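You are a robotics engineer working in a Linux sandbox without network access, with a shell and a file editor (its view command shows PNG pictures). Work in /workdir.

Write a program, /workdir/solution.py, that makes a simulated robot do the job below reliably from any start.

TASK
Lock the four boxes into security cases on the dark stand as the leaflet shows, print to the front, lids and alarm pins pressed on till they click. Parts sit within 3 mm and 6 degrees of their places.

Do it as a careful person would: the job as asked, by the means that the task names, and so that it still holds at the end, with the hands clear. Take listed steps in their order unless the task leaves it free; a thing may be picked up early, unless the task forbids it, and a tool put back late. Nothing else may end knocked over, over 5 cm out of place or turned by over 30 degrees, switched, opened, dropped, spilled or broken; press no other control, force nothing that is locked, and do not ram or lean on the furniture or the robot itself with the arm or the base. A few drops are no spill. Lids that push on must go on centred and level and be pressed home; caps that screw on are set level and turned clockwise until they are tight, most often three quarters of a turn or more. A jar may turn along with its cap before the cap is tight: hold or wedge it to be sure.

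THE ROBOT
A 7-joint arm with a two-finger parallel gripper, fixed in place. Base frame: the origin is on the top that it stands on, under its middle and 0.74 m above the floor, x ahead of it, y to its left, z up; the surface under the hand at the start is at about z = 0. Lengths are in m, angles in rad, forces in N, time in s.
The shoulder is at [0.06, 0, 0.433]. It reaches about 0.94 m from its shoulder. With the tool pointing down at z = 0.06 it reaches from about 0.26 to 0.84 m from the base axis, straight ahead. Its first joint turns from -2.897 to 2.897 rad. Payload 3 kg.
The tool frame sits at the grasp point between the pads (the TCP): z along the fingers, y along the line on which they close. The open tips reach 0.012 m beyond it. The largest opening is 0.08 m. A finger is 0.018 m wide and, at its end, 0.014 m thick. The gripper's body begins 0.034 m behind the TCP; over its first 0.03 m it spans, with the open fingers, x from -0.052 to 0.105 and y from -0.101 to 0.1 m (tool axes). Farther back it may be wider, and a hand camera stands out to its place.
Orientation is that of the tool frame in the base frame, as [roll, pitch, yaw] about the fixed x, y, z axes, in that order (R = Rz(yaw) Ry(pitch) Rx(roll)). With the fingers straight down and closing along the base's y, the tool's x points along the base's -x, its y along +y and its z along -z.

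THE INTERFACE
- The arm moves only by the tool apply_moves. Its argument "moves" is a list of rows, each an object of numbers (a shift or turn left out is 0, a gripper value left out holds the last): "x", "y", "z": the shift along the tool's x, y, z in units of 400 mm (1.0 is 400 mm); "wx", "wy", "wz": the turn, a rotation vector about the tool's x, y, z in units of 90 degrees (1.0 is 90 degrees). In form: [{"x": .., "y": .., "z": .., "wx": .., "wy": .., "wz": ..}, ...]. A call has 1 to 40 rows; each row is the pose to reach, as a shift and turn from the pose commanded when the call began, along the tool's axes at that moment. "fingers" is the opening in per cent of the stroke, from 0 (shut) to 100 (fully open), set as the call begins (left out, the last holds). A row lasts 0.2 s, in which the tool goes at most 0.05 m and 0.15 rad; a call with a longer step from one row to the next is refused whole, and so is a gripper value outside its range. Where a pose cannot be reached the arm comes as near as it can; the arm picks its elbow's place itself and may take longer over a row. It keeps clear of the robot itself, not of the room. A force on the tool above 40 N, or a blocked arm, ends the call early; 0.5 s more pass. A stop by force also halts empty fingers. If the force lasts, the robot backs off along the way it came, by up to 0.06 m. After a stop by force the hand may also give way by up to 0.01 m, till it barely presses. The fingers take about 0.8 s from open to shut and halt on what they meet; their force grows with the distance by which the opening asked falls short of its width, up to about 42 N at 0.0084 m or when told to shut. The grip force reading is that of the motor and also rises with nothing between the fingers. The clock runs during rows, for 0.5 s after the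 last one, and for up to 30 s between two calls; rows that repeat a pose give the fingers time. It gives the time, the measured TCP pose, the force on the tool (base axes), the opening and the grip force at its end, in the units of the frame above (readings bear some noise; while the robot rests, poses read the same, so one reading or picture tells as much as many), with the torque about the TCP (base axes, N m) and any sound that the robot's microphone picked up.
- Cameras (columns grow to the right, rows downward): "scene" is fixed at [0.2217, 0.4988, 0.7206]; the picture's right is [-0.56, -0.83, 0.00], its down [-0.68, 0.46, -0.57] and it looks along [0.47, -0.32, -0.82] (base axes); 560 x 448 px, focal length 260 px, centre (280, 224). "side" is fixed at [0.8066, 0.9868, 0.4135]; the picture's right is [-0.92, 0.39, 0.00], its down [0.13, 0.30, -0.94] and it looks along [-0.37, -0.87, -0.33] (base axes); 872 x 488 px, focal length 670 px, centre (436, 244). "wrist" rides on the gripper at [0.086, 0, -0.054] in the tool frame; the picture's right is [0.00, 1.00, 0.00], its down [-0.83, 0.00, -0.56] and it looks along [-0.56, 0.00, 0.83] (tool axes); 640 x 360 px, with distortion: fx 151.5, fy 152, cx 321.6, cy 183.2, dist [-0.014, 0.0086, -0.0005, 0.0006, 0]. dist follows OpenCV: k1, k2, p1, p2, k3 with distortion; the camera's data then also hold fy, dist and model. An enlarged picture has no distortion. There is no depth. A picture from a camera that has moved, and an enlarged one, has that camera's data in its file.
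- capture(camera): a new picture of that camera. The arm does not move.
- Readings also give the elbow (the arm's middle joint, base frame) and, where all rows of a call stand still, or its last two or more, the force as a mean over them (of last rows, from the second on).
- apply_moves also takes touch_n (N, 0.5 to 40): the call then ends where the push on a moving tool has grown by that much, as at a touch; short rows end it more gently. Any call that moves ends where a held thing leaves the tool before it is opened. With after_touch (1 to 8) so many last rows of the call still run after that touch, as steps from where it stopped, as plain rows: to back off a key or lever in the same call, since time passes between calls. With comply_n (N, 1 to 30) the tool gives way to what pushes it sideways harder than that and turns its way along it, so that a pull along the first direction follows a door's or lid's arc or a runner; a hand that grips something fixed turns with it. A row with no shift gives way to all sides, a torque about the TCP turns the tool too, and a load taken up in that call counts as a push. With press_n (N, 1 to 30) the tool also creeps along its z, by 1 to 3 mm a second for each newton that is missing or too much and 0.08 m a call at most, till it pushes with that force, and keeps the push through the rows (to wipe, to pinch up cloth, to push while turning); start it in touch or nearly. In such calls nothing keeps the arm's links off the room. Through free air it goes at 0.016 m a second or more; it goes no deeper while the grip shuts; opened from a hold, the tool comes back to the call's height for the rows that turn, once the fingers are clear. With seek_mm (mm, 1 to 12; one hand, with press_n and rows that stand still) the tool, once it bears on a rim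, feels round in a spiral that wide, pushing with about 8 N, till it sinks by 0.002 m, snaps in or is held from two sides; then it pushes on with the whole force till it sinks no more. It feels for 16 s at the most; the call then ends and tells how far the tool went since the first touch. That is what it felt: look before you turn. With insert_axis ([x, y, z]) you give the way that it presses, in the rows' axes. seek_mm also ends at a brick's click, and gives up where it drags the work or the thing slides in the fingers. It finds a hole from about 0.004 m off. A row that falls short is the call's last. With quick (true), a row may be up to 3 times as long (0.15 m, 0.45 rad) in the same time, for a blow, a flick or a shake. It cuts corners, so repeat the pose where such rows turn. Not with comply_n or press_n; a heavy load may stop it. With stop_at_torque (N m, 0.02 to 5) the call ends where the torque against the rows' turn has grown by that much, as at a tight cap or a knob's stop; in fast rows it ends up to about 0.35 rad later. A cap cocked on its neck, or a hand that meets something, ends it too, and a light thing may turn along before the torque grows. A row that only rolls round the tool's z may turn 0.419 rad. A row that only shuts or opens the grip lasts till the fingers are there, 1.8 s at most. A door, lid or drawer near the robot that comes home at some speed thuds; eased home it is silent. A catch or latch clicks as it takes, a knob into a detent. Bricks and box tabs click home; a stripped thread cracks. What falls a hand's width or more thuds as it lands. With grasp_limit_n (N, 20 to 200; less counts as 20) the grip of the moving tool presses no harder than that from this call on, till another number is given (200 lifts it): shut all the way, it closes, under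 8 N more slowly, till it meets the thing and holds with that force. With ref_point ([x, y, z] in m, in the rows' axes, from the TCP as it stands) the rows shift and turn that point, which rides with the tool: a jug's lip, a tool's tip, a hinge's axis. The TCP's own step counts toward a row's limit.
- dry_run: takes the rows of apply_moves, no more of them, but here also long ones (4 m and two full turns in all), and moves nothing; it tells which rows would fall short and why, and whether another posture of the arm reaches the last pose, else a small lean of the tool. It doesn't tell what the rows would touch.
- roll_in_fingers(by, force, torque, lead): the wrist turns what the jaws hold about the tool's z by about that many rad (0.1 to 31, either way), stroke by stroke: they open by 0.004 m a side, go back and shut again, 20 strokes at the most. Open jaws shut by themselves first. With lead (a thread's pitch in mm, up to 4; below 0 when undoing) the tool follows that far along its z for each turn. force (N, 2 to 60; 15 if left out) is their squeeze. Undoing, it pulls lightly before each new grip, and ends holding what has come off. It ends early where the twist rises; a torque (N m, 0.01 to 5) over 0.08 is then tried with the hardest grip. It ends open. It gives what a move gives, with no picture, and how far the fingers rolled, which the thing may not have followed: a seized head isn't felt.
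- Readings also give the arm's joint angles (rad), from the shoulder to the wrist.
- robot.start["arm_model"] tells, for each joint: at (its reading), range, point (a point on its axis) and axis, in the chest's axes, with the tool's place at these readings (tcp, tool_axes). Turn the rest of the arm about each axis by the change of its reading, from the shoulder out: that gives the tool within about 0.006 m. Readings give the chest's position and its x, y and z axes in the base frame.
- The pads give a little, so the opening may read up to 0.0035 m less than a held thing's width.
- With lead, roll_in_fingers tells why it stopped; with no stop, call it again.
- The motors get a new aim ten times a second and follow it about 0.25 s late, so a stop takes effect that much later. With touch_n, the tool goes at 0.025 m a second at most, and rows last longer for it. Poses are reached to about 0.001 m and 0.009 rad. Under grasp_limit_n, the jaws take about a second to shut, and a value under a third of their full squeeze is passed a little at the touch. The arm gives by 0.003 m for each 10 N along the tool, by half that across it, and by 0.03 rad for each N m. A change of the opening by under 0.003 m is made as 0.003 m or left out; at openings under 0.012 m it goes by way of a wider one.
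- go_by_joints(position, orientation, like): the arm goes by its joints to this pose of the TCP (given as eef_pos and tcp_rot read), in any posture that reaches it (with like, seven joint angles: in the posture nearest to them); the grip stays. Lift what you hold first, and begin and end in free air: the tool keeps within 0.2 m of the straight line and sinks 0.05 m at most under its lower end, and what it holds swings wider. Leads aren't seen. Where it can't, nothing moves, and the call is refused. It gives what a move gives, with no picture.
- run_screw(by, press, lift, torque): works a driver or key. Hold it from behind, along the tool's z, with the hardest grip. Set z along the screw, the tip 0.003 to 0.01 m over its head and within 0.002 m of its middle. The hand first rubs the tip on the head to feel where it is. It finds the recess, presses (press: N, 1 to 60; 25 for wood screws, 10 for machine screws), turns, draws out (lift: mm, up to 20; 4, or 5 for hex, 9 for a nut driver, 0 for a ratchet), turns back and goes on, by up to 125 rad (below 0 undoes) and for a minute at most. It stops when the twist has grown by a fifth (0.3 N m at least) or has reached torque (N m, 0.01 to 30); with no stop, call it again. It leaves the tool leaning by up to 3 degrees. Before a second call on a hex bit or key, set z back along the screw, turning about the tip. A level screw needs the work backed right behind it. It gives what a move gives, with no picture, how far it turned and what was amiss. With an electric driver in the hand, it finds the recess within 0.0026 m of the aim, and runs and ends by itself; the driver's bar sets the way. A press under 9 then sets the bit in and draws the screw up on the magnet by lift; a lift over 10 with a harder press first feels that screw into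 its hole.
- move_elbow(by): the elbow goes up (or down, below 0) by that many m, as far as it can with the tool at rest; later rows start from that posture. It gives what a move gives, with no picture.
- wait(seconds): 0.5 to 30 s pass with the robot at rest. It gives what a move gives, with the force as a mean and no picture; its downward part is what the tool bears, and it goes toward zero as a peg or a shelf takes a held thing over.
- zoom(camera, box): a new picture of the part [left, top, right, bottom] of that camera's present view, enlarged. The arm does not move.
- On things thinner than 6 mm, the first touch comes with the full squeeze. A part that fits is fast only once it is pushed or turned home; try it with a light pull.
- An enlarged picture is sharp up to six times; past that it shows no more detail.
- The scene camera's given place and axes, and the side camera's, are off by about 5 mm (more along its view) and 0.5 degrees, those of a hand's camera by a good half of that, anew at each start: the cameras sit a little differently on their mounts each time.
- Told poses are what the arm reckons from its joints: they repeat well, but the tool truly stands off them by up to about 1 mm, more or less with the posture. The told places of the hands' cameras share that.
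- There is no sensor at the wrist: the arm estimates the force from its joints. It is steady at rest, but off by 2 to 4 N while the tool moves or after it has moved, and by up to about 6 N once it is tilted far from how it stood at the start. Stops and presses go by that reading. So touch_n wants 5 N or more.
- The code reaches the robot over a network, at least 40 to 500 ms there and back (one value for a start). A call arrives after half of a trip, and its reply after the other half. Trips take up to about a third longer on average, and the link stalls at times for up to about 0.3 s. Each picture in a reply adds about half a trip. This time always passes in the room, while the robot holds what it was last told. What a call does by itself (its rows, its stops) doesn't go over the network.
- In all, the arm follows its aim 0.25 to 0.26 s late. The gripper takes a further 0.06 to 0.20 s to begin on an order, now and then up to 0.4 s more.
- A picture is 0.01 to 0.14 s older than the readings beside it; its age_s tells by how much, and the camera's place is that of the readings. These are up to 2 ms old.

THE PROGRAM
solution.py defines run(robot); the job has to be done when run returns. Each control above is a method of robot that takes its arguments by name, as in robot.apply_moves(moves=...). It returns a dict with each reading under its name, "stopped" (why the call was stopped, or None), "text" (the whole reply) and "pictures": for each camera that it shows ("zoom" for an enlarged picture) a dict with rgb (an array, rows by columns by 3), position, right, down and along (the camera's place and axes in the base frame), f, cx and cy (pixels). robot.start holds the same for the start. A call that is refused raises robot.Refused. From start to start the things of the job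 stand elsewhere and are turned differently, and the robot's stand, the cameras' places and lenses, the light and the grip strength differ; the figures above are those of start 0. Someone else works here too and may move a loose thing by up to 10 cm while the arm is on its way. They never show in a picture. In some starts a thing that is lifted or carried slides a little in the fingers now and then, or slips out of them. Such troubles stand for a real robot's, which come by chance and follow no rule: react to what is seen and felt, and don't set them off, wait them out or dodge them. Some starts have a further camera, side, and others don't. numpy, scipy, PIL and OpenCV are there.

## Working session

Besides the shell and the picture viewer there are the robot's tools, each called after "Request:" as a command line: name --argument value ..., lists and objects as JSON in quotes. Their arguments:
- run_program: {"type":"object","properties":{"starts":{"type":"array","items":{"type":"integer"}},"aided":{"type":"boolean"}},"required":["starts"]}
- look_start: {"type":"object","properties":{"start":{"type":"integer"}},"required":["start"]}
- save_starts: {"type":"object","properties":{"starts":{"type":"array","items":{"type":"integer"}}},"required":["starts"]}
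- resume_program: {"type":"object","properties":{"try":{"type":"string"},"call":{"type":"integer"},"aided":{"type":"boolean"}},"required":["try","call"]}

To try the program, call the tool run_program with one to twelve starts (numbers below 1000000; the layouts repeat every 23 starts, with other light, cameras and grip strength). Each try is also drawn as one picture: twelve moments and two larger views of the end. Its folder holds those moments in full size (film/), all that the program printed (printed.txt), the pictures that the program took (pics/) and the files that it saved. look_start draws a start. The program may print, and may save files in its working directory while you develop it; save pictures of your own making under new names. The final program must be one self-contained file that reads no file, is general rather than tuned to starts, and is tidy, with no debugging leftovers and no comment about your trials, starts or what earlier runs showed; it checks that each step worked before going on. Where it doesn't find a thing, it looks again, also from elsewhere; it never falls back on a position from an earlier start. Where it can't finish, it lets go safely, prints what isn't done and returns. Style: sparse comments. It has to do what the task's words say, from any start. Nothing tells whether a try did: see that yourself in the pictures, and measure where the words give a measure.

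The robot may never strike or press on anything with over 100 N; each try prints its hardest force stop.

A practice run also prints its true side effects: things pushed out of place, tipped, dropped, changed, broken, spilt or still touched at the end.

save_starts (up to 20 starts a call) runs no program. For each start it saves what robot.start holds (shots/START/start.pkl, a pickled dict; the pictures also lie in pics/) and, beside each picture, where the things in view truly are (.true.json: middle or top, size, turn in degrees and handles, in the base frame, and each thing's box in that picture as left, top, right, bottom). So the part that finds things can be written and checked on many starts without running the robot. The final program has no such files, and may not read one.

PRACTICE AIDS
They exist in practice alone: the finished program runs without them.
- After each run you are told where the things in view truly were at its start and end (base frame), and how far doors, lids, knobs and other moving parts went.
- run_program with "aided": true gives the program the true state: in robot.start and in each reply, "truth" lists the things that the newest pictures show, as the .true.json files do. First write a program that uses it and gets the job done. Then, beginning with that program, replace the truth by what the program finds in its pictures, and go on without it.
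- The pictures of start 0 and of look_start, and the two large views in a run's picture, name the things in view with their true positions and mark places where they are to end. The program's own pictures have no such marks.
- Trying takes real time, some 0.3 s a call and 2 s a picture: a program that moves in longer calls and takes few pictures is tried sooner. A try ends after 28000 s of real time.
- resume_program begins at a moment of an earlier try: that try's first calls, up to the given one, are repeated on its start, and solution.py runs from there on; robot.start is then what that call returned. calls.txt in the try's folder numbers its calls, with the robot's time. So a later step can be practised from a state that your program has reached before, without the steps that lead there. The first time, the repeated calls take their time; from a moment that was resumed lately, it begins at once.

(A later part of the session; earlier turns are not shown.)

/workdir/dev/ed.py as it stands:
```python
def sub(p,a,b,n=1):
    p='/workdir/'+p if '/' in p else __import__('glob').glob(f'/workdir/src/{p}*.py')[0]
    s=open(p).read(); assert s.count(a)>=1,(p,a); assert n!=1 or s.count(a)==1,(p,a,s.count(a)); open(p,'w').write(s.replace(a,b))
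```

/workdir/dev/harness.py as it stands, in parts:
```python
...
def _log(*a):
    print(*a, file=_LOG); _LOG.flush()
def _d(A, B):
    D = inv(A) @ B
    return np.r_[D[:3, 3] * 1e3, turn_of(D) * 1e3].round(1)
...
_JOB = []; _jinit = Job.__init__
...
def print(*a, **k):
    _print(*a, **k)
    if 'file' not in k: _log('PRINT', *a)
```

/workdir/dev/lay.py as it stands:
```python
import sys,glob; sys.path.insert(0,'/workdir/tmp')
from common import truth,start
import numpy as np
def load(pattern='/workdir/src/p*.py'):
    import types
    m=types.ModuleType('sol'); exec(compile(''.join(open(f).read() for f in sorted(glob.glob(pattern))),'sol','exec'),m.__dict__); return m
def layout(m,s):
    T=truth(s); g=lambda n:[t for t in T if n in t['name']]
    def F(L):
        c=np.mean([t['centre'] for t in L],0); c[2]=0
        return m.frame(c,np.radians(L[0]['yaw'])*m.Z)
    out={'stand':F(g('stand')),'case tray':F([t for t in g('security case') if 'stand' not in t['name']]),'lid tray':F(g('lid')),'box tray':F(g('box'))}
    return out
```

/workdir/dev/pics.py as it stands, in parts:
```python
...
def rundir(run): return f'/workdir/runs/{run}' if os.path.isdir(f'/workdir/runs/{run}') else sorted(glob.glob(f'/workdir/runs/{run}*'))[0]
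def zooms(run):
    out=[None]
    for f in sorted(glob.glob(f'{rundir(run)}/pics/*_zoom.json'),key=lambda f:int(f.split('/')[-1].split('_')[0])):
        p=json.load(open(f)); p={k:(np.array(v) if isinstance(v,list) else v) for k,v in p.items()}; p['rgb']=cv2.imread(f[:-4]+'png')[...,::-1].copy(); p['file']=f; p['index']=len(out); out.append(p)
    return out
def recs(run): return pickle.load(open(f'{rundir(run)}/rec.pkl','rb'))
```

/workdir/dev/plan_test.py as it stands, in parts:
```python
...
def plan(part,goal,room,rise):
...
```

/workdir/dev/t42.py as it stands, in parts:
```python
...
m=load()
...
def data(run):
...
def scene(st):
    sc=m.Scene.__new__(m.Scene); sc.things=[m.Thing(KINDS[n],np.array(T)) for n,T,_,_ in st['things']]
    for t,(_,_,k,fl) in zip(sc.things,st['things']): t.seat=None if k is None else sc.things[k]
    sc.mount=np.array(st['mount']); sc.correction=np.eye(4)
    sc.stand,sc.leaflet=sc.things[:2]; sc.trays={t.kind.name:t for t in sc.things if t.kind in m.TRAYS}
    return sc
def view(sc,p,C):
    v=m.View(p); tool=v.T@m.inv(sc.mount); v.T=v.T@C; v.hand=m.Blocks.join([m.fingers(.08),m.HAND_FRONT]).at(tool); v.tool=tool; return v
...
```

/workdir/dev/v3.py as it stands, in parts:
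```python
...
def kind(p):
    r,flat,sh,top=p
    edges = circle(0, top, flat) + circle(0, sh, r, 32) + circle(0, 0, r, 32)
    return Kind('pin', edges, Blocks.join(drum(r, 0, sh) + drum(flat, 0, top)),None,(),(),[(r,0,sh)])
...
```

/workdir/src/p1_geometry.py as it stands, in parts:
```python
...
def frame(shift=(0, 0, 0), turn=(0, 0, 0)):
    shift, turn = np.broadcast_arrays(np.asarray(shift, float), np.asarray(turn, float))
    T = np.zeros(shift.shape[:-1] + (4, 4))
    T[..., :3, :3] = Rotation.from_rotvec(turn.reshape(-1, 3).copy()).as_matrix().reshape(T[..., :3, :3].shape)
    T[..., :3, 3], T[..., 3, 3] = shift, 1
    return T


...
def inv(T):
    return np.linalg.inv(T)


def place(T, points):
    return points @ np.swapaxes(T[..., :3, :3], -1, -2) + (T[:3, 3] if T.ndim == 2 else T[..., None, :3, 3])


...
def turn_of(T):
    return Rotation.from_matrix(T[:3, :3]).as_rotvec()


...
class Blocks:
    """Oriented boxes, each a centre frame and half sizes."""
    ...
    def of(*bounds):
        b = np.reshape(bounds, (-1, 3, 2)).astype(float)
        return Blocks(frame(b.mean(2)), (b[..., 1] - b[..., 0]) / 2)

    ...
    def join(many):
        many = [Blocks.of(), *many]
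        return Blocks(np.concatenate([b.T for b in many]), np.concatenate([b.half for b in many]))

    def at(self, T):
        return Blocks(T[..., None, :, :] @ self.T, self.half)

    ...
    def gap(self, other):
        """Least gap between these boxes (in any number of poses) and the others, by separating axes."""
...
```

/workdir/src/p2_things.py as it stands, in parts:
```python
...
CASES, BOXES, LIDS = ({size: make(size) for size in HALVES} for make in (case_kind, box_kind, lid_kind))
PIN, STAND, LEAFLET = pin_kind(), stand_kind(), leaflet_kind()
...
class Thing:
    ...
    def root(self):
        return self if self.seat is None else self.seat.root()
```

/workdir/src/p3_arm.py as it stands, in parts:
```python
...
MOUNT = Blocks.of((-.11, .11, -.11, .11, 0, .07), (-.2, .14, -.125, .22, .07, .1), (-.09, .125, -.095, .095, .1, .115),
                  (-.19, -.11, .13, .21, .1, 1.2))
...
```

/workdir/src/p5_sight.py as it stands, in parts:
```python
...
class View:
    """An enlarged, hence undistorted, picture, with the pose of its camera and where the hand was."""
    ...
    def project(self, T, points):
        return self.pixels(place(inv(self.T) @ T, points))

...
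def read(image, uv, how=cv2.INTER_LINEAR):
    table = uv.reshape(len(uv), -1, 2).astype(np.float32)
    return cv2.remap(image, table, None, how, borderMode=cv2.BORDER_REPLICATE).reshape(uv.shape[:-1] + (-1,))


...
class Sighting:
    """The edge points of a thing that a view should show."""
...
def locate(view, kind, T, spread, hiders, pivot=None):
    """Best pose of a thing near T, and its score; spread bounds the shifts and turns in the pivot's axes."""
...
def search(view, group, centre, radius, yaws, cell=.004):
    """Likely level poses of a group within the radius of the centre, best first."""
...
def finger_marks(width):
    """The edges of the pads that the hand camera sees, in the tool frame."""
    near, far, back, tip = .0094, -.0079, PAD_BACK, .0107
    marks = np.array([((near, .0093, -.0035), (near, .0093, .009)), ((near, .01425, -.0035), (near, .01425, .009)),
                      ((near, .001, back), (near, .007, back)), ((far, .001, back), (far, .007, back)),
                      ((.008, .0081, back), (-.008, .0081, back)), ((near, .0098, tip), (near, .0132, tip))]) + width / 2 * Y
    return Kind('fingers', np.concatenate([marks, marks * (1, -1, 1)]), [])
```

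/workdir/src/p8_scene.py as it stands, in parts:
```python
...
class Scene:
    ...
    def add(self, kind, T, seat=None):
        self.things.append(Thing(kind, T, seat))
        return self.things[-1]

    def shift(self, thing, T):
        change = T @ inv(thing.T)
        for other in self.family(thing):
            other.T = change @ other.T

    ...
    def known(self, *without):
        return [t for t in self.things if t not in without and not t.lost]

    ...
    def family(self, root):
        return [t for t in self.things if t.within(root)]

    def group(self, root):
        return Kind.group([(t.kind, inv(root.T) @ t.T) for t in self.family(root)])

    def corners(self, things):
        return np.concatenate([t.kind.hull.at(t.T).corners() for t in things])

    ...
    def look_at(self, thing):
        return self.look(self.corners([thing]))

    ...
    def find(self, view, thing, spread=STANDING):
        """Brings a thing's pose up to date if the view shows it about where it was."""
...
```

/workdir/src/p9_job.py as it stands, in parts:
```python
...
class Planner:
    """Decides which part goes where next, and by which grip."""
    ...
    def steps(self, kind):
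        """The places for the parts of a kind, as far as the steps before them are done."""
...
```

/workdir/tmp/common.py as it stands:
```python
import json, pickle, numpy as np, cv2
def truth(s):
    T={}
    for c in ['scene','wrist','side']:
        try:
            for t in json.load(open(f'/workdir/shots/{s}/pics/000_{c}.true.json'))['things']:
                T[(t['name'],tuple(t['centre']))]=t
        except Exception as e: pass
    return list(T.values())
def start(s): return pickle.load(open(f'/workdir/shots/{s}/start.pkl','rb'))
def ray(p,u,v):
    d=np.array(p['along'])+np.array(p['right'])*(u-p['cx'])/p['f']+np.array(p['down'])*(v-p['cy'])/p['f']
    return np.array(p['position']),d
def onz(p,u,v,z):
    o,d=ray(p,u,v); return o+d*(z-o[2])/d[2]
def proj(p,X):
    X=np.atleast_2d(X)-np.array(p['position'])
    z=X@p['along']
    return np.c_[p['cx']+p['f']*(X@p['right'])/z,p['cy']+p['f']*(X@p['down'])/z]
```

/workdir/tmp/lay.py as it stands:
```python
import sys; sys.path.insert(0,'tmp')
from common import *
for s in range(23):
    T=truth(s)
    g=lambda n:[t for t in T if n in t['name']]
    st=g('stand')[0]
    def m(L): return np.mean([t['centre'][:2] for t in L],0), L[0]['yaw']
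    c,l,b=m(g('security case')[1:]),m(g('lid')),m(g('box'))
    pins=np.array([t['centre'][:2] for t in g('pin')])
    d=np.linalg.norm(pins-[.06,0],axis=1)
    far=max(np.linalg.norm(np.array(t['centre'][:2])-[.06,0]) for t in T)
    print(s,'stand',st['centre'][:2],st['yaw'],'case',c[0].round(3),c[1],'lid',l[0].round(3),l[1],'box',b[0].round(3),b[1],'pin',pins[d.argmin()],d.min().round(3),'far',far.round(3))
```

View /workdir/tmp/a.png

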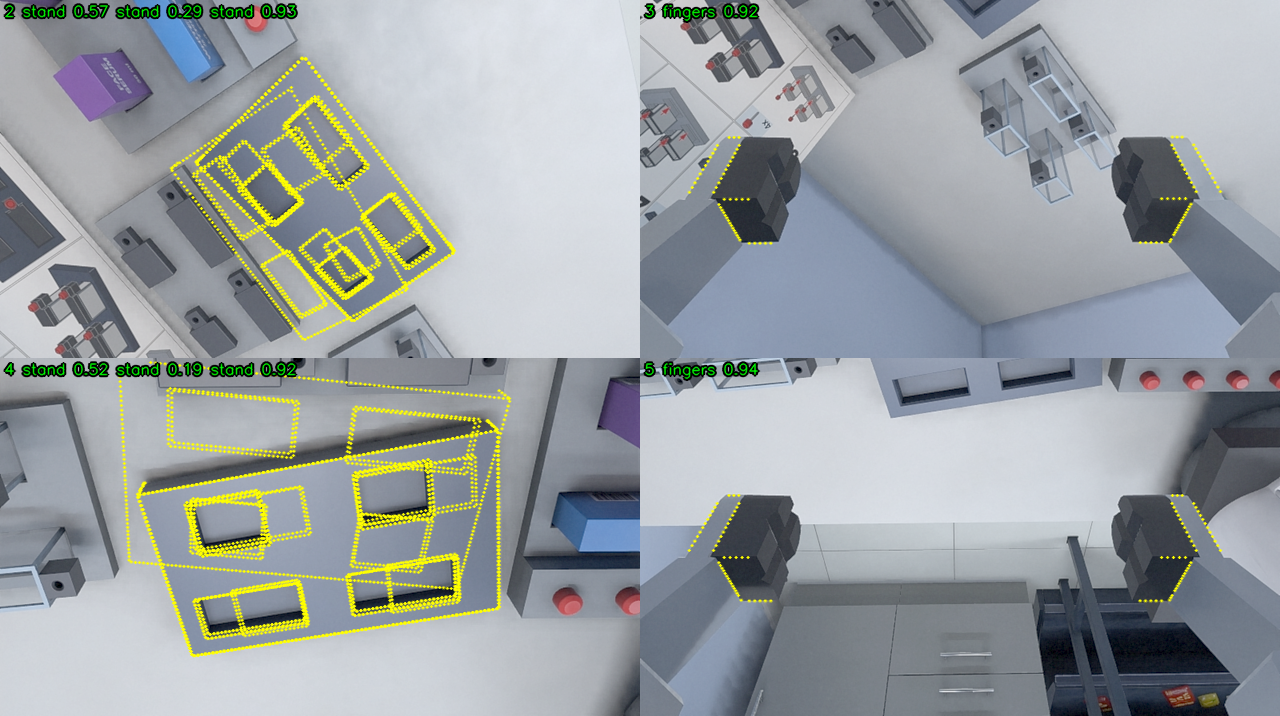

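```bash
cd /workdir/dev; cat > t43.py <<'E'
from t42 import *
for run in sys.argv[1:]:
    s,st,R,fi,Z=data(run); sc=scene(st); L=layout(m,s%23)
    roots=[sc.stand,*sc.trays.values()]; items=[]
    seen=set()
    for r in R:
        if r['index'] and r['index']<len(Z) and r['kind'] in L and r['score']>.7 and (r['index'],r['kind']) not in seen and r['index']>=fi[0]-1:
            seen.add((r['index'],r['kind'])); k=[t.kind.name for t in roots].index(r['kind'])
            v=view(sc,Z[r['index']],np.eye(4)); T0=v.T@m.inv(v.T@r['correction'])@r['R']
            T,score=m.locate(v,sc.group(roots[k]),T0,(.003,.003,.003,.02,.02,.02),v.hand)
            items.append((k,m.Sighting(v,sc.group(roots[k]),T,v.hand),T))
            print(r['index'],r['kind'],(v.T[:3,3]*1e3).round(),(v.T[:3,2]*100).round(),(v.T[:3,0]*100).round(),(T[:3,3]-L[r['kind']][:3,3])*1e3,T[2,:2]*1e3)
    def poses(x):
        undo=m.inv(m.frame(x[:3],x[3:6])); y=x[6:].reshape(-1,3)
        return [sg.view.T@undo@m.inv(sg.view.T)@L[roots[k].kind.name]@m.frame(np.r_[y[k,:2],0],y[k,2]*m.Z) for k,sg,_ in items]
    sigma=np.r_[[.004]*3,[.007]*3,[.0002,.0002,.006]*4]
    # start from a point fit
    from scipy.optimize import least_squares
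    def res(x): return np.concatenate([(sg.view.project(P,sg.points[::9])-sg.view.project(T,sg.points[::9])).ravel()*.3 for P,(k,sg,T) in zip(poses(x),items)]+[x/sigma])
    x=least_squares(res,np.zeros(18),x_scale=sigma).x
    print(run,'true',x[:6]*1e3,x[6:]*1e3); C=np.array(st['correction']); print('found',C[:3,3]*1e3,m.turn_of(C)*1e3)
    for P,(k,sg,T) in zip(poses(x),items): print('   res px',(sg.view.project(P,sg.points)-sg.view.project(T,sg.points)).mean(0),sg.view.f)
    v=view(sc,Z[fi[-1]],np.eye(4)); marks=m.finger_marks(.0799); pads=m.locate(v,marks,v.tool,(.008,.008,.008,.001,.001,.001),m.Blocks.of())[0]
    for c in (m.frame(x[:3],x[3:6]),C): print('  pads off',(m.inv(v.tool)@v.T@c@m.inv(v.T)@pads)[:3,3]*1e3)
E
python t43.py 032_start71 032_start96 032_start86 032_start69
```

```text
2 stand [ 266. -128.  485.] [ 44. -25. -86.] [50. 87.  0.] [6.1 3.8 2.4] [-3.3  1.1]
4 stand [ 439. -424.  431.] [ -0.  51. -86.] [-100.    0.    0.] [4.5 2.3 2.1] [-7.7  0.6]
6 stand [ 439. -424.  431.] [ -0.  51. -86.] [-100.    0.    0.] [4.5 2.2 2.1] [-7.9  0.9]
8 box tray [ 439. -424.  431.] [ -0.  51. -86.] [-100.    0.    0.] [3.8 3.3 3.1] [-1.7 -0.5]
9 case tray [ 439. -424.  431.] [ -0.  51. -86.] [-100.    0.    0.] [4.6 2.4 2.3] [-1.8 -1. ]
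10 lid tray [ 439. -424.  431.] [ -0.  51. -86.] [-100.    0.    0.] [4.3 2.3 2.6] [1.2 3.5]
12 stand [ 332. -183.  202.] [ 10.   2. -99.] [-17.  98.   0.] [3.1 1.2 1.6] [-10.1   4.2]
032_start71 true [ 0.6 -2.1  1.2  2.2  4.7  0. ] [-1.2 -0.6  5.3 -0.  -0.5  2.3 -0.6 -0.1 -1.1 -0.9 -0.1  3.7]
found [ 1.4 -2.4  2.4] [-2.3 -5.2  2.6]
   res px [-7.3 -0.5] 435.9
   res px [0.5 1.1] 586.9
   res px [0.6 1.1] 602.7
   res px [ 0. -1.] 596.2
   res px [ 0.4 -0.2] 601.5
   res px [ 1.5 -0.1] 601.5
   res px [-2.1  0.5] 214.8
  pads off [ 0.8 -0.1 -0.4]
  pads off [ 0.1 -0.3  0.3]
1 stand [100. 318. 485.] [ 26.  44. -86.] [-87.  50.  -0.] [ 1.   3.7 -1.7] [-7.1  1.7]
3 stand [322. 486. 450.] [-29.   0. -96.] [  -0. -100.   -0.] [ 0.7  4.4 -2. ] [-5.4 -3.8]
5 stand [322. 486. 450.] [-29.   0. -96.] [  -0. -100.   -0.] [ 0.7  4.5 -1.9] [-5.2 -3.3]
032_start96 true [  4.6   7.2  -3.6  13.1  -3.4 -11.8] [-0.9  0.1 17.1  0.   0.   0.   0.   0.   0.   0.   0.   0. ]
found [ 3.   1.1 -0.5] [ 1.1 -5.   5.9]
   res px [-2.1 -1.6] 433.4
   res px [0.4 0.4] 602.7
   res px [0.5 0.3] 602.7
  pads off [-2.5  3.4 -5.3]
  pads off [ 0.1  0.9 -0.2]
2 stand [117. 337. 484.] [ 26.  45. -86.] [-87.  50.  -0.] [-0.5 -2.6 -3. ] [ 5.7 -0.2]
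4 stand [400. 416. 431.] [-44.  26. -86.] [-50. -87.   0.] [ 0.4 -3.1 -3.7] [9.5 1.9]
6 stand [400. 416. 431.] [-44.  26. -86.] [-50. -86.   0.] [ 0.2 -2.9 -3.8] [9.9 0.5]
9 box tray [400. 416. 431.] [-44.  26. -86.] [-50. -86.   0.] [ 1.8 -2.6 -1. ] [ 2.6 -1.3]
10 case tray [400. 416. 431.] [-44.  26. -86.] [-50. -86.   0.] [-0.5 -2.9 -4. ] [8.9 3.1]
11 lid tray [400. 416. 431.] [-44.  26. -86.] [-50. -86.   0.] [ 0.7 -2.4 -2.7] [ 9.  11.6]
032_start86 true [ 0.1 -0.7 -1.9 -7.9 -4.5  2.5] [ 0.3  0.2  0.8  0.1  0.   4.4  0.  -0.   4.   0.1 -0.1  0.9]
found [ 1.3 -0.5 -1.9] [-4.8 -3.6 -2.1]
   res px [2.1 0.2] 430.2
   res px [-0.3  0. ] 459.2
   res px [-0.2 -0.2] 518.1
   res px [-0.2  0.1] 333.0
   res px [-0.1 -0. ] 587.4
   res px [-0.6  0.1] 410.9
  pads off [ 0.5 -2.  -0.2]
  pads off [ 0.4 -0.6 -0.1]
3 stand [307. 197. 485.] [ 51.   0. -86.] [ -0. 100.   0.] [ 2.6 -1.5 -1.6] [2.6 4.3]
5 stand [577.  38. 431.] [-26.  44. -86.] [-87. -50.   0.] [ 0.5  3.6 -1.6] [-5.1 -1.4]
7 stand [577.  38. 431.] [-26.  44. -86.] [-87. -50.   0.] [ 0.4  3.5 -1.7] [-5.1 -1.5]
9 box tray [577.  38. 431.] [-26.  44. -86.] [-87. -50.   0.] [ 0.2  3.2 -2.3] [-6.5 -1.4]
10 case tray [577.  38. 431.] [-26.  44. -86.] [-87. -50.   0.] [0.2 3.3 1. ] [-4.1  0.1]
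11 lid tray [577.  38. 431.] [-26.  44. -86.] [-87. -50.   0.] [ 0.6  3.2 -1.8] [-3.4  5.3]
13 stand [373. 179. 216.] [ 19.  12. -97.] [-53.  85.   0.] [ 1.1  0.8 -2.7] [-7.   3.7]
032_start69 true [-0.7 -0.4 -2.   2.8  5.2  3.6] [-0.1 -0.1  1.3  0.1 -0.1  3.  -0.2 -0.1  0.3 -0.  -0.   4.7]
found [-0.5 -1.  -1.3] [1.7 4.7 2. ]
   res px [-0.5  0.2] 431.2
   res px [0.3 0.1] 602.7
   res px [0.2 0.2] 603.4
   res px [-0.4 -0.3] 409.0
   res px [ 0.1 -0.2] 602.2
   res px [0. 0.] 476.6
   res px [-0.4  0.9] 224.8
  pads off [ 0.6 -0.7 -0.5]
  pads off [ 0.7 -0.4  0.3]
```

```bash
cd /workdir/dev; cat > t44.py <<'E'
from t42 import *
for run in sys.argv[1:]:
    s,st,R,fi,Z=data(run)
    for k in fi:
        a,b=Z[k-1],Z[k]
        va,vb=m.View(a),m.View(b)
        D=m.inv(va.T)@vb.T
        print(run,k,[a.get('age_s'),b.get('age_s')],'told diff',D[:3,3]*1e3,m.turn_of(D)*1e3, a['f'],b['f'],a['cx'],a['cy'],b['cx'],b['cy'])
        K=lambda v:np.array([[v.f,0,v.centre[0]],[0,v.f,v.centre[1]],[0,0,1]])
        H=K(vb)@np.linalg.inv(K(va)); g=lambda v:cv2.cvtColor(v.rgb,cv2.COLOR_RGB2GRAY)
        w=cv2.warpPerspective(g(va),H,(640,360)); mask=cv2.erode(cv2.warpPerspective(np.full((360,640),255,np.uint8),H,(640,360)),np.ones((21,21)))
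        p=cv2.goodFeaturesToTrack(w,40,.03,8,mask=mask)
        if p is None: continue
        w[mask==0]=g(vb)[mask==0]
        q,ok,_=cv2.calcOpticalFlowPyrLK(w,g(vb),p,None)
        print('   flow',np.median((q-p)[ok[:,0]>0,0],0),len(p))
E
python t44.py 032_start71 032_start96 032_start86 032_start69; head -12 ../runs/032_start71/calls.txt | cut -c1-300; cat ../runs/032_start71/pics/006_zoom.json
```

```text
032_start71 3 [0.031, 0.024] told diff [ 0.4  0.1 -0. ] [ 1.7 -0.5 -1.2] 435.9 404.9 329.9 291.3 321.3 10.2
1 1.9 s apply_moves
2 20.5 s zoom
3 28.7 s go_by_joints
4 28.8 s zoom
5 29.3 s zoom
6 35.2 s go_by_joints
7 35.3 s zoom
8 35.9 s zoom
9 36.3 s zoom
10 36.6 s zoom
11 36.8 s zoom
12 37.5 s zoom
{"position": [0.2659, -0.1283, 0.4847], "right": [0.4979, 0.8672, 0.0019], "down": [0.7459, -0.4292, 0.5093], "along": [0.4425, -0.2521, -0.8606], "f": 435.9, "cx": 329.9, "cy": 291.3, "age_s": 0.031}Traceback (most recent call last):
  File "/workdir/dev/t44.py", line 14, in <module>
    w[mask==0]=g(vb)[mask==0]
               ~~~~~^^^^^^^^^
IndexError: boolean index did not match indexed array along axis 0; size of axis is 358 but size of corresponding boolean axis is 360
```

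```bash
cd /workdir/dev; sed -i 's/H,(640,360))/H,vb.rgb.shape[1::-1])/g; s/np.full((360,640),255/np.full(va.rgb.shape[:2],255/' t44.py; python t44.py 032_start71 032_start96 032_start86 032_start69 032_start70 032_start90 032_start83
```

```text
032_start71 3 [0.031, 0.024] told diff [ 0.4  0.1 -0. ] [ 1.7 -0.5 -1.2] 435.9 404.9 329.9 291.3 321.3 10.2
   flow [-0.4  1.2] 40
032_start71 5 [0.042, 0.039] told diff [ 0.1  0.1 -0. ] [ 0.1 -0.4  0.4] 586.9 404.9 294.5 225.7 321.3 10.2
   flow [0.1 0.2] 27
032_start96 2 [0.035, 0.032] told diff [-0.1  0.1  0.2] [ 0.5 -0.4  2.2] 433.4 406.4 335.3 289.9 321.7 11.3
   flow [0.4 0.9] 40
032_start96 4 [0.025, 0.021] told diff [-0.   0.1 -0.1] [ 0.  -0.5  0.4] 602.7 406.4 283.3 179.4 321.7 11.3
   flow [0.2 0.1] 32
032_start86 3 [0.097, 0.081] told diff [0.1 0.  0. ] [ 0.8 -0.4  2.7] 430.2 405.5 331.6 292.9 318.8 10.0
   flow [0.1 1.5] 40
032_start86 5 [0.094, 0.089] told diff [ 0.1 -0.   0.1] [-0.  -0.5  0.8] 459.2 405.5 270.8 244.8 318.8 10.0
   flow [0.1 0.4] 40
032_start69 4 [0.045, 0.038] told diff [0.1 0.1 0.1] [ 0.9 -1.  -0.6] 431.2 405.4 335.4 291.3 320.1 9.1
   flow [0.5 0.6] 40
032_start69 6 [0.026, 0.024] told diff [0.  0.1 0.2] [ 0.1 -0.1  0.5] 602.7 405.4 307.9 256.3 320.1 9.1
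   flow [0.  0.3] 20
032_start70 4 [0.025, 0.043] told diff [0.1 0.1 0.1] [ 1.  -0.5 -1. ] 430.6 405.4 335.4 292.6 321.8 11.1
   flow [0.2 0.5] 40
032_start70 6 [0.043, 0.03] told diff [0.1 0.1 0.1] [-0.  -0.5  0.7] 602.7 405.4 315.7 214.3 321.8 11.1
   flow [0.1 0.2] 29
032_start90 3 [0.026, 0.048] told diff [0.4 0.  0. ] [ 0.2 -0.4 -0.2] 432.2 407.5 333.9 290.1 320.1 10.2
   flow [-0.1  0.3] 40
032_start90 5 [0.018, 0.033] told diff [0.3 0.4 0. ] [ 1.1 -0.5 -0.1] 464.2 407.5 274.0 241.9 320.1 10.2
   flow [-0.1  0.3] 40
032_start83 2 [0.03, 0.043] told diff [0.1 0.1 0. ] [ 0.4 -0.3  1.1] 431.2 406.1 333.9 291.5 318.8 9.5
   flow [0.2 0.7] 40
032_start83 4 [0.025, 0.053] told diff [0.  0.1 0.1] [ 0.1 -0.3  0.2] 603.4 406.1 296.5 214.9 318.8 9.5
   flow [0.2 0.2] 28
```

```bash
cd /workdir/dev; cat > t45.py <<'E'
from lay import *; from pics import *
import re,time
np.set_printoptions(suppress=True,linewidth=200,precision=1)
m=load(); KINDS={k.name:k for k in [*m.ORDER,m.STAND]}
rng=np.random.default_rng(0); W=float(sys.argv[1]); out={}
for run in sys.argv[2:]:
    Z=zooms(run); R=recs(run); log=open(rundir(run)+'/log.txt').read()
    idx=[]
    for blk in log.split('\npick ')[1:]:
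        g=re.search(r'see\[(\d+)\]',blk)
        if g: idx.append(int(g.group(1)))
    for i in idx:
        r=[r for r in R if r['index']==i][0]
        if r['score']<.55: print(run,i,r['kind'],'was',r['score']); 
        v=m.View(Z[i],r['correction']); k=KINDS[r['kind']]; hid=m.Blocks(*r['hiders']); sp=np.array(r['spread']); lying=sp[2]>.0015
        sp[:2]=W if not lying else .007
        for n in range(3):
            d=rng.uniform(-1,1,2)*(W-.003 if not lying else .005)*(r['score']>=.55)
            T=m.frame(np.r_[d+(r['R']-r['T'])[:2,3]*(r['score']>=.55),0])@r['T']
            P=T if not lying else m.frame(m.place(T,k.hull.T[0,:3,3]))
            t0=time.time(); G,s=m.locate(v,k,T,sp,hid,P); e=np.linalg.norm(m.place(G,k.hull.corners())-m.place(r['R'],k.hull.corners()),axis=1).mean()*1e3
            out.setdefault(r['kind']+' lying'*bool(lying),[]).append((e,s-r['score'],time.time()-t0))
            if e>1: print(run,i,r['kind'],lying,d*1e3,f'{e:.1f} {s:.2f} vs {r["score"]:.2f}',G[:3,3]*1e3)
for k,v in out.items():
    v=np.array(v); print(k,len(v),'err q',np.quantile(v[:,0],[.5,.9,1]).round(2).tolist(),'ds',v[:,1].min().round(2),'t',v[:,2].mean().round(2))
E
python t45.py .012 032_start71 032_start96 032_start86 032_start69 032_start70 032_start90 032_start83 032_start109 032_start113 032_start76
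```

```text
032_start71 23 tall case False [ 2.1 -2.1] 1.7 0.77 vs 0.68 [ 660.8 -289.2    4.3]
032_start71 23 tall case False [8.9 8.7] 1.6 0.77 vs 0.68 [ 660.8 -289.2    4.3]
032_start71 23 tall case False [3.3 2.7] 1.7 0.77 vs 0.68 [ 660.8 -289.1    4.3]
032_start71 26 tall case False [ 3.4 -2. ] 1.4 0.80 vs 0.75 [ 785.4 -276.7    4.2]
032_start71 26 tall case False [ 0.5 -3.4] 1.4 0.80 vs 0.75 [ 785.5 -276.7    4.2]
032_start71 51 pin was 0.47118787223528574
032_start71 51 pin False [0. 0.] 2.3 0.93 vs 0.47 [ 118.7 -179.8   36.7]
032_start71 51 pin False [-0.  0.] 2.3 0.93 vs 0.47 [ 118.7 -179.8   36.7]
032_start71 51 pin False [0. 0.] 2.3 0.93 vs 0.47 [ 118.7 -179.8   36.7]
032_start71 61 pin was 0.16699284987511495
032_start71 61 pin False [-0.  0.] 18.2 0.92 vs 0.17 [ 118.9 -179.8   36.7]
032_start71 61 pin False [0. 0.] 18.2 0.92 vs 0.17 [ 118.9 -179.8   36.7]
032_start71 61 pin False [-0. -0.] 18.2 0.92 vs 0.17 [ 118.9 -179.8   36.7]
032_start71 75 pin was 0.35289983254294244
032_start71 75 pin False [0. 0.] 5.7 0.79 vs 0.35 [ 215.9 -177.    36.9]
032_start71 75 pin False [ 0. -0.] 5.7 0.79 vs 0.35 [ 215.9 -177.    36.9]
032_start71 75 pin False [ 0. -0.] 5.7 0.79 vs 0.35 [ 215.9 -177.    36.9]
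032_start71 85 pin was 0.3471091889711861
032_start71 85 pin False [-0. -0.] 3.6 0.89 vs 0.35 [ 215.8 -177.3   36.8]
032_start71 85 pin False [0. 0.] 3.6 0.89 vs 0.35 [ 215.8 -177.3   36.8]
032_start71 85 pin False [-0. -0.] 3.6 0.89 vs 0.35 [ 215.8 -177.3   36.8]
032_start96 17 wide case was 0.5443493952076146
032_start96 20 wide lid was 0.4105575076458555
032_start96 26 tall case was 0.5260152950853846
032_start96 41 wide lid was 0.4314187666001445
032_start96 43 wide lid was 0.516903764011353
032_start96 45 tall lid was 0.5194082496466195
032_start96 47 tall lid was 0.5305191453161967
032_start96 53 pin was 0.5256145180566405
032_start86 74 wide lid True [-3.1  3.6] 1.5 0.82 vs 0.81 [121.7 661.9  12.3]
032_start86 74 wide lid True [ 0.6 -0.2] 1.5 0.81 vs 0.81 [121.7 661.8  12.3]
032_start86 74 wide lid True [ 4.  -4.1] 2.1 0.86 vs 0.81 [121.2 661.5  11.5]
032_start86 77 wide lid True [-3.2  1.7] 1.5 0.86 vs 0.85 [  7.3 463.8  13.4]
032_start86 77 wide lid True [-1.4 -1.7] 2.4 0.85 vs 0.85 [  6.7 463.   12.6]
032_start69 36 wide box False [3.5 1.5] 1.5 0.78 vs 0.84 [275.1 -70.7   4. ]
032_start69 45 tall lid False [ 7.1 -8.1] 1.3 0.73 vs 0.64 [607.2   0.9  10.5]
032_start70 68 wide lid False [2.3 7.1] 1.2 0.71 vs 0.69 [ 725.7 -214.2   22.2]
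032_start70 72 tall lid False [-5.  -3.9] 1.1 0.77 vs 0.69 [ 490.7 -435.4   10.5]
032_start90 34 wide box False [-3.3 -2.2] 1.7 0.76 vs 0.76 [238.7 244.6   4.5]
032_start90 40 wide lid False [-6.7 -2.4] 1.0 0.75 vs 0.74 [355.  561.   12.2]
032_start109 46 wide lid False [6.  4.8] 1.1 0.76 vs 0.72 [216.5 772.3  23. ]
032_start109 46 wide lid False [-4.6 -8.6] 1.1 0.76 vs 0.72 [216.5 772.2  23. ]
032_start109 46 wide lid False [ 2.8 -1.6] 1.1 0.77 vs 0.72 [216.4 772.3  23. ]
wide case 66 err q [0.02, 0.09, 0.3] ds -0.01 t 0.1
wide lid 108 err q [0.14, 0.68, 1.16] ds -0.04 t 0.07
tall case 63 err q [0.01, 0.02, 1.66] ds -0.01 t 0.11
tall box 60 err q [0.02, 0.4, 0.57] ds -0.02 t 0.08
wide box 60 err q [0.1, 0.72, 1.68] ds -0.05 t 0.07
tall lid 60 err q [0.3, 0.76, 1.3] ds -0.06 t 0.09
pin 132 err q [0.02, 0.74, 18.2] ds -0.02 t 0.02
wide case lying 6 err q [0.21, 0.38, 0.39] ds -0.01 t 0.1
wide lid lying 9 err q [1.5, 2.13, 2.37] ds -0.08 t 0.05
```

```bash
cd /workdir/dev; python - <<'E'
from ed import sub
sub('p8',"LYING = (.004, .004, .002, .02, .02, .06)","SHIFTED = (.012, .012, .0008, .004, .004, .1)\nLYING = (.006, .006, .002, .02, .02, .06)")
sub('p9',"if not scene.find(scene.look_at(part), part):","if not scene.find(scene.look_at(part), part, SHIFTED):")
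sub('p2',"(head, (1,), (.0135, .016))","(head, (1,), (.013, .016))")
E
cat main.py; cat build.sh; cat resume.py | cut -c1-200 | tail -20; cat mkresume.py
```

```text
_run = run
def run(robot):
    try: _run(_Robot(robot))
    finally:
        import resource; _log('peak MB', resource.getrusage(resource.RUSAGE_SELF).ru_maxrss // 1024, resource.getrlimit(resource.RLIMIT_AS))
        _log('correction', _d(np.eye(4), _JOB[-1].scene.correction))
        _pk.dump(_REC, open('rec.pkl', 'wb')); _pk.dump(_STATES, open('states.pkl', 'wb'))
#!/bin/bash
# build.sh final | dev [extra files]
cd /workdir
if [ "$1" = final ]; then cat src/p*.py > solution.py; else shift; cat src/p*.py dev/harness.py "$@" > solution.py; fi
python3 -c "import ast;ast.parse(open('solution.py').read())" && wc -l solution.py

def _survey(self):
    _restore(_JOB[-1], {'things': [('stand', [[-0.07220022979298828, 0.9973900639162894, 0.00043268799296421797, 0.18502312988410555], [-0.9973900636075691, -0.07220002767332405, -0.000465854977478732
Scene.survey = _survey
_rinit = _Robot.__init__
def _ri(s, r):
    _rinit(s, r); s.start = dict(r.start, pictures=dict(wrist=dict({'position': [0.0328, 0.4533, 0.3879], 'right': [-0.0001, 1.0, -0.0003], 'down': [0.8273, 0.0003, 0.5618], 'along': [0.5618, -0.0001,
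_Robot.__init__ = _ri
"""mkresume.py RUN call -> dev/resume.py : goes on from the state saved at that call"""
import pickle,sys,json,glob,numpy as np
st=pickle.load(open(f'/workdir/runs/{sys.argv[1]}/states.pkl','rb'))[int(sys.argv[2])]
p=json.load(open(sorted(glob.glob(f'/workdir/runs/{sys.argv[1]}/pics/*wrist.json'))[0]))
lens={k:p[k] for k in ('position','right','down','along','f','cx','cy')}
open('/workdir/dev/resume.py','w').write(f'''
def _survey(self):
    _restore(_JOB[-1], {st!r}); self.fence([self.stand, *self.trays.values()]); _JOB[-1].doubt = True
Scene.survey = _survey
_rinit = _Robot.__init__
def _ri(s, r):
    _rinit(s, r); s.start = dict(r.start, pictures=dict(wrist=dict({lens!r}, rgb=np.zeros((360, 640, 3), np.uint8))))
_Robot.__init__ = _ri
''')
```

```bash
cd /workdir/dev; cat > upset.py <<'E'

_DONE = {}; _rng = np.random.default_rng(1)
def _upset(job, root):
    sc = job.scene; fam = sc.family(root)
    others = Blocks.join([MOUNT] + [t.kind.hull.at(t.T) for t in sc.known(*fam) if t is not job.plan.part or job.held is None]) if job.plan else Blocks.join([MOUNT] + [t.kind.hull.at(t.T) for t in sc.known(*fam)])
    for r in np.linspace(.1, .02, 400):
        a = _rng.uniform(0, 6.28); T = frame(r * np.array([np.cos(a), np.sin(a), 0])) @ root.T @ frame(turn=_rng.uniform(-.3, .3) * Z)
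        if root.kind.hull.at(T).gap(others) > .01 and .38 < np.linalg.norm(T[:3, 3]) < .72:
            _log('UPSET', root.kind.name, _d(root.T, T)); sc.shift(root, T); return
    _log('UPSET none', root.kind.name)
_choose = Planner.choose
def _ch(self, steps):
    k = steps[0].kind; name = {CASES['wide']: 'case tray', BOXES['tall']: 'box tray', LIDS['tall']: 'lid tray'}.get(k)
    if name and name not in _DONE:
        _DONE[name] = 1; _upset(_JOB[-1], self.scene.trays[name])
    elif k in (BOXES['wide'], PIN) and k not in _DONE:
        _DONE[k] = 1; _upset(_JOB[-1], self.scene.stand)
    return _choose(self, steps)
Planner.choose = _ch
E
./build.sh dev dev/upset.py dev/main.py
```

```text
1997 solution.py
```

Request:
run_program --starts '[71,69,83]'

```text
start 71: the program ran to its end; ended at 2576 s after 1254 calls; force stops 2, the hardest at 42 N; side effects: none; picture: runs/034_start71/film.png
truly, at the start (base frame, m): security case stand middle [0.406, -0.212, 0.013], turned -170.0 degrees; tall security case middle [0.773, -0.277, 0.055], turned -174.0 degrees; face serum box middle [0.195, -0.325, 0.049], turned -180.0 degrees; tall security case middle [0.648, -0.29, 0.055], turned -174.0 degrees; face serum box middle [0.095, -0.325, 0.049], turned -180.0 degrees; wide security case middle [0.764, -0.198, 0.039], turned -174.0 degrees; whitening strips box middle [0.195, -0.245, 0.033], turned -180.0 degrees; wide security case middle [0.64, -0.21, 0.039], turned -174.0 degrees; whitening strips box middle [0.095, -0.245, 0.033], turned -180.0 degrees; short case lid middle [0.472, -0.435, 0.016], turned -180.0 degrees; alarm pin middle [0.07, -0.18, 0.03], turned 180.0 degrees; short case lid middle [0.347, -0.436, 0.016],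 turned -180.0 degrees; alarm pin middle [0.12, -0.18, 0.03], turned -180.0 degrees; long case lid middle [0.472, -0.355, 0.016], turned -180.0 degrees; alarm pin middle [0.17, -0.18, 0.03], turned -180.0 degrees; long case lid middle [0.347, -0.356, 0.016], turned -180.0 degrees
truly, at the end (base frame, m): security case stand middle [0.406, -0.212, 0.013], turned -170.0 degrees; tall security case middle [0.472, -0.24, 0.059], turned -170.0 degrees; face serum box middle [0.484, -0.238, 0.057], turned -169.0 degrees; tall security case middle [0.312, -0.269, 0.04], turned -170.0 degrees; face serum box middle [0.31, -0.269, 0.05], turned -170.0 degrees; wide security case middle [0.458, -0.162, 0.043], turned -170.0 degrees; whitening strips box middle [0.346, -0.183, 0.041], turned -170.0 degrees; wide security case middle [0.335, -0.184, 0.043], turned -170.0 degrees; whitening strips box middle [0.469, -0.161, 0.041], turned -170.0 degrees; short case lid middle [0.472, -0.24, 0.114], turned -170.0 degrees; alarm pin middle [0.07, -0.18, 0.03], turned -180.0 degrees; short case lid middle [0.349, -0.264, 0.087], turned -170.0 degrees; alarm pin middle [0.12, -0.18, 0.03], turned -180.0 degrees; long case lid middle [0.458, -0.162, 0.082], turned -170.0 degrees; alarm pin middle [0.417, -0.169, 0.084], turned -112.0 degrees; long case lid middle [0.545, -0.012, 0.011], turned -35.0 degrees
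the wide case is not where it was
the tall box is not where it was
the wide case is not where it was
the arm fell short of its aim
the wide case is not where it was
the wide case is not where it was
the fingers missed the wide box
the wide case is not where it was
the wide case is not where it was
the wide case is not where it was
the wide case is not where it was
the wide case is not where it was
the wide case is not where it was
the wide case is not where it was
the wide case is not where it was
the wide case is not where it was
the wide case is not where it was
the wide case is not where it was
the wide case is not where it was
the wide case is not where it was
the wide case is not where it was
the wide case is not where it was
the wide case is not where it was
the wide case is not where it was
the tall lid is not where it was
the tall case is not where it was
the tall case is not where it was
the part slipped out of the fingers
the part slipped out of the fingers
the tall lid did not end in its place
the tall lid is not where it was
the tall lid is not where it was
the tall lid is not where it was
the tall lid is not where it was
the tall lid is not where it was
the tall lid is not where it was
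the wide lid is not where it was
the box tray is not where it was
the box tray is not where it was
Not in place: 1 x wide lid, 1 x tall lid, 2 x pin.

start 69: the program ran to its end; ended at 1781 s after 772 calls; force stops 3, the hardest at 46 N; side effects: none; picture: runs/034_start69/film.png
truly, at the start (base frame, m): security case stand middle [0.472, 0.194, 0.013], turned -148.0 degrees; tall security case middle [0.784, 0.374, 0.055], turned -135.0 degrees; face serum box middle [0.403, -0.057, 0.049], turned -135.0 degrees; tall security case middle [0.696, 0.286, 0.055], turned -135.0 degrees; face serum box middle [0.332, -0.127, 0.049], turned -135.0 degrees; wide security case middle [0.728, 0.43, 0.039], turned -135.0 degrees; whitening strips box middle [0.346, 0.0, 0.033], turned -135.0 degrees; wide security case middle [0.639, 0.342, 0.039], turned -135.0 degrees; whitening strips box middle [0.276, -0.071, 0.033], turned -135.0 degrees; short case lid middle [0.692, 0.077, 0.016], turned -138.0 degrees; alarm pin middle [0.212, -0.042, 0.03], turned -135.0 degrees; short case lid middle [0.6, -0.007, 0.016], turned -138.0 degrees; alarm pin middle [0.247, -0.007, 0.03], turned -135.0 degrees; long case lid middle [0.638, 0.136, 0.016], turned -138.0 degrees; alarm pin middle [0.283, 0.028, 0.03], turned -135.0 degrees; long case lid middle [0.546, 0.052, 0.016], turned -138.0 degrees
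truly, at the end (base frame, m): security case stand middle [0.472, 0.194, 0.013], turned -148.0 degrees; tall security case middle [0.53, 0.184, 0.044], turned -148.0 degrees; face serum box middle [0.446, 0.132, 0.057], turned -148.0 degrees; tall security case middle [0.437, 0.125, 0.059], turned -148.0 degrees; face serum box middle [0.536, 0.187, 0.051], turned -148.0 degrees; wide security case middle [0.501, 0.259, 0.043], turned -147.0 degrees; whitening strips box middle [0.404, 0.2, 0.041], turned -148.0 degrees; wide security case middle [0.395, 0.193, 0.043], turned -148.0 degrees; whitening strips box middle [0.511, 0.266, 0.041], turned -147.0 degrees; short case lid middle [0.437, 0.125, 0.114], turned -148.0 degrees; alarm pin middle [0.306, 0.31, 0.01], turned -5.0 degrees; short case lid middle [0.489, 0.158, 0.07], turned -148.0 degrees; alarm pin middle [0.415, 0.112, 0.117], turned -127.0 degrees; long case lid middle [0.395, 0.193, 0.082], turned -148.0 degrees; alarm pin middle [0.36, 0.172, 0.084], turned -66.0 degrees; long case lid middle [0.501, 0.259, 0.082], turned -147.0 degrees
the tall box is not where it was
the wide case is not where it was
the arm fell short of its aim
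the tall lid is not where it was
the arm was stopped on its way
the pin does not click
the pin does not click
the tall lid is not where it was
the tall lid is not where it was
the pin does not click
the tall lid is not where it was
the tall lid is not where it was
Not in place: 1 x pin.

start 83: the program ran to its end; ended at 1561 s after 745 calls; force stops 0; side effects: none; picture: runs/034_start83/film.png
truly, at the start (base frame, m): security case stand middle [0.195, 0.458, 0.013], turned -93.0 degrees; tall security case middle [0.29, 0.819, 0.055], turned -90.0 degrees; face serum box middle [0.325, 0.245, 0.049], turned -90.0 degrees; tall security case middle [0.29, 0.694, 0.055], turned -90.0 degrees; face serum box middle [0.325, 0.145, 0.049], turned -90.0 degrees; wide security case middle [0.21, 0.819, 0.039], turned -90.0 degrees; whitening strips box middle [0.245, 0.245, 0.033], turned -90.0 degrees; wide security case middle [0.21, 0.694, 0.039], turned -90.0 degrees; whitening strips box middle [0.245, 0.145, 0.033], turned -90.0 degrees; short case lid middle [0.429, 0.519, 0.016], turned -100.0 degrees; alarm pin middle [0.18, 0.12, 0.03], turned -90.0 degrees; short case lid middle [0.407, 0.396, 0.016], turned -100.0 degrees; alarm pin middle [0.18, 0.17, 0.03], turned -90.0 degrees; long case lid middle [0.35, 0.533, 0.016], turned -100.0 degrees; alarm pin middle [0.18, 0.22, 0.03], turned -90.0 degrees; long case lid middle [0.328, 0.41, 0.016], turned -100.0 degrees
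truly, at the end (base frame, m): security case stand middle [0.195, 0.458, 0.013], turned -93.0 degrees; tall security case middle [0.239, 0.515, 0.059], turned -92.0 degrees; face serum box middle [0.23, 0.355, 0.05], turned -97.0 degrees; tall security case middle [0.23, 0.353, 0.04], turned -97.0 degrees; face serum box middle [0.239, 0.525, 0.057], turned -92.0 degrees; wide security case middle [0.158, 0.52, 0.043], turned -93.0 degrees; whitening strips box middle [0.153, 0.405, 0.041], turned -93.0 degrees; wide security case middle [0.152, 0.394, 0.043], turned -93.0 degrees; whitening strips box middle [0.158, 0.53, 0.041], turned -93.0 degrees; short case lid middle [0.233, 0.39, 0.087], turned -93.0 degrees; alarm pin middle [0.181, 0.12, 0.03], turned -90.0 degrees; short case lid middle [0.239, 0.515, 0.114], turned -92.0 degrees; alarm pin middle [0.237, 0.49, 0.117], turned -43.0 degrees; long case lid middle [0.158, 0.52, 0.082], turned -93.0 degrees; alarm pin middle [0.15, 0.353, 0.084], turned -52.0 degrees; long case lid middle [0.152, 0.394, 0.082], turned -93.0 degrees
the tall box is not where it was
the wide case is not where it was
the wide case is not where it was
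the wide case is not where it was
the wide lid is not where it was
the wide case is not where it was
the wide case is not where it was
the wide case is not where it was
the wide case is not where it was
the wide case is not where it was
the tall lid is not where it was
the tall case is not where it was
the tall case is not where it was
the tall lid did not end in its place
no grip on the tall lid
no grip on the tall lid
no grip on the tall lid
the tall lid is not where it was
Not in place: 1 x tall lid, 1 x pin.
```

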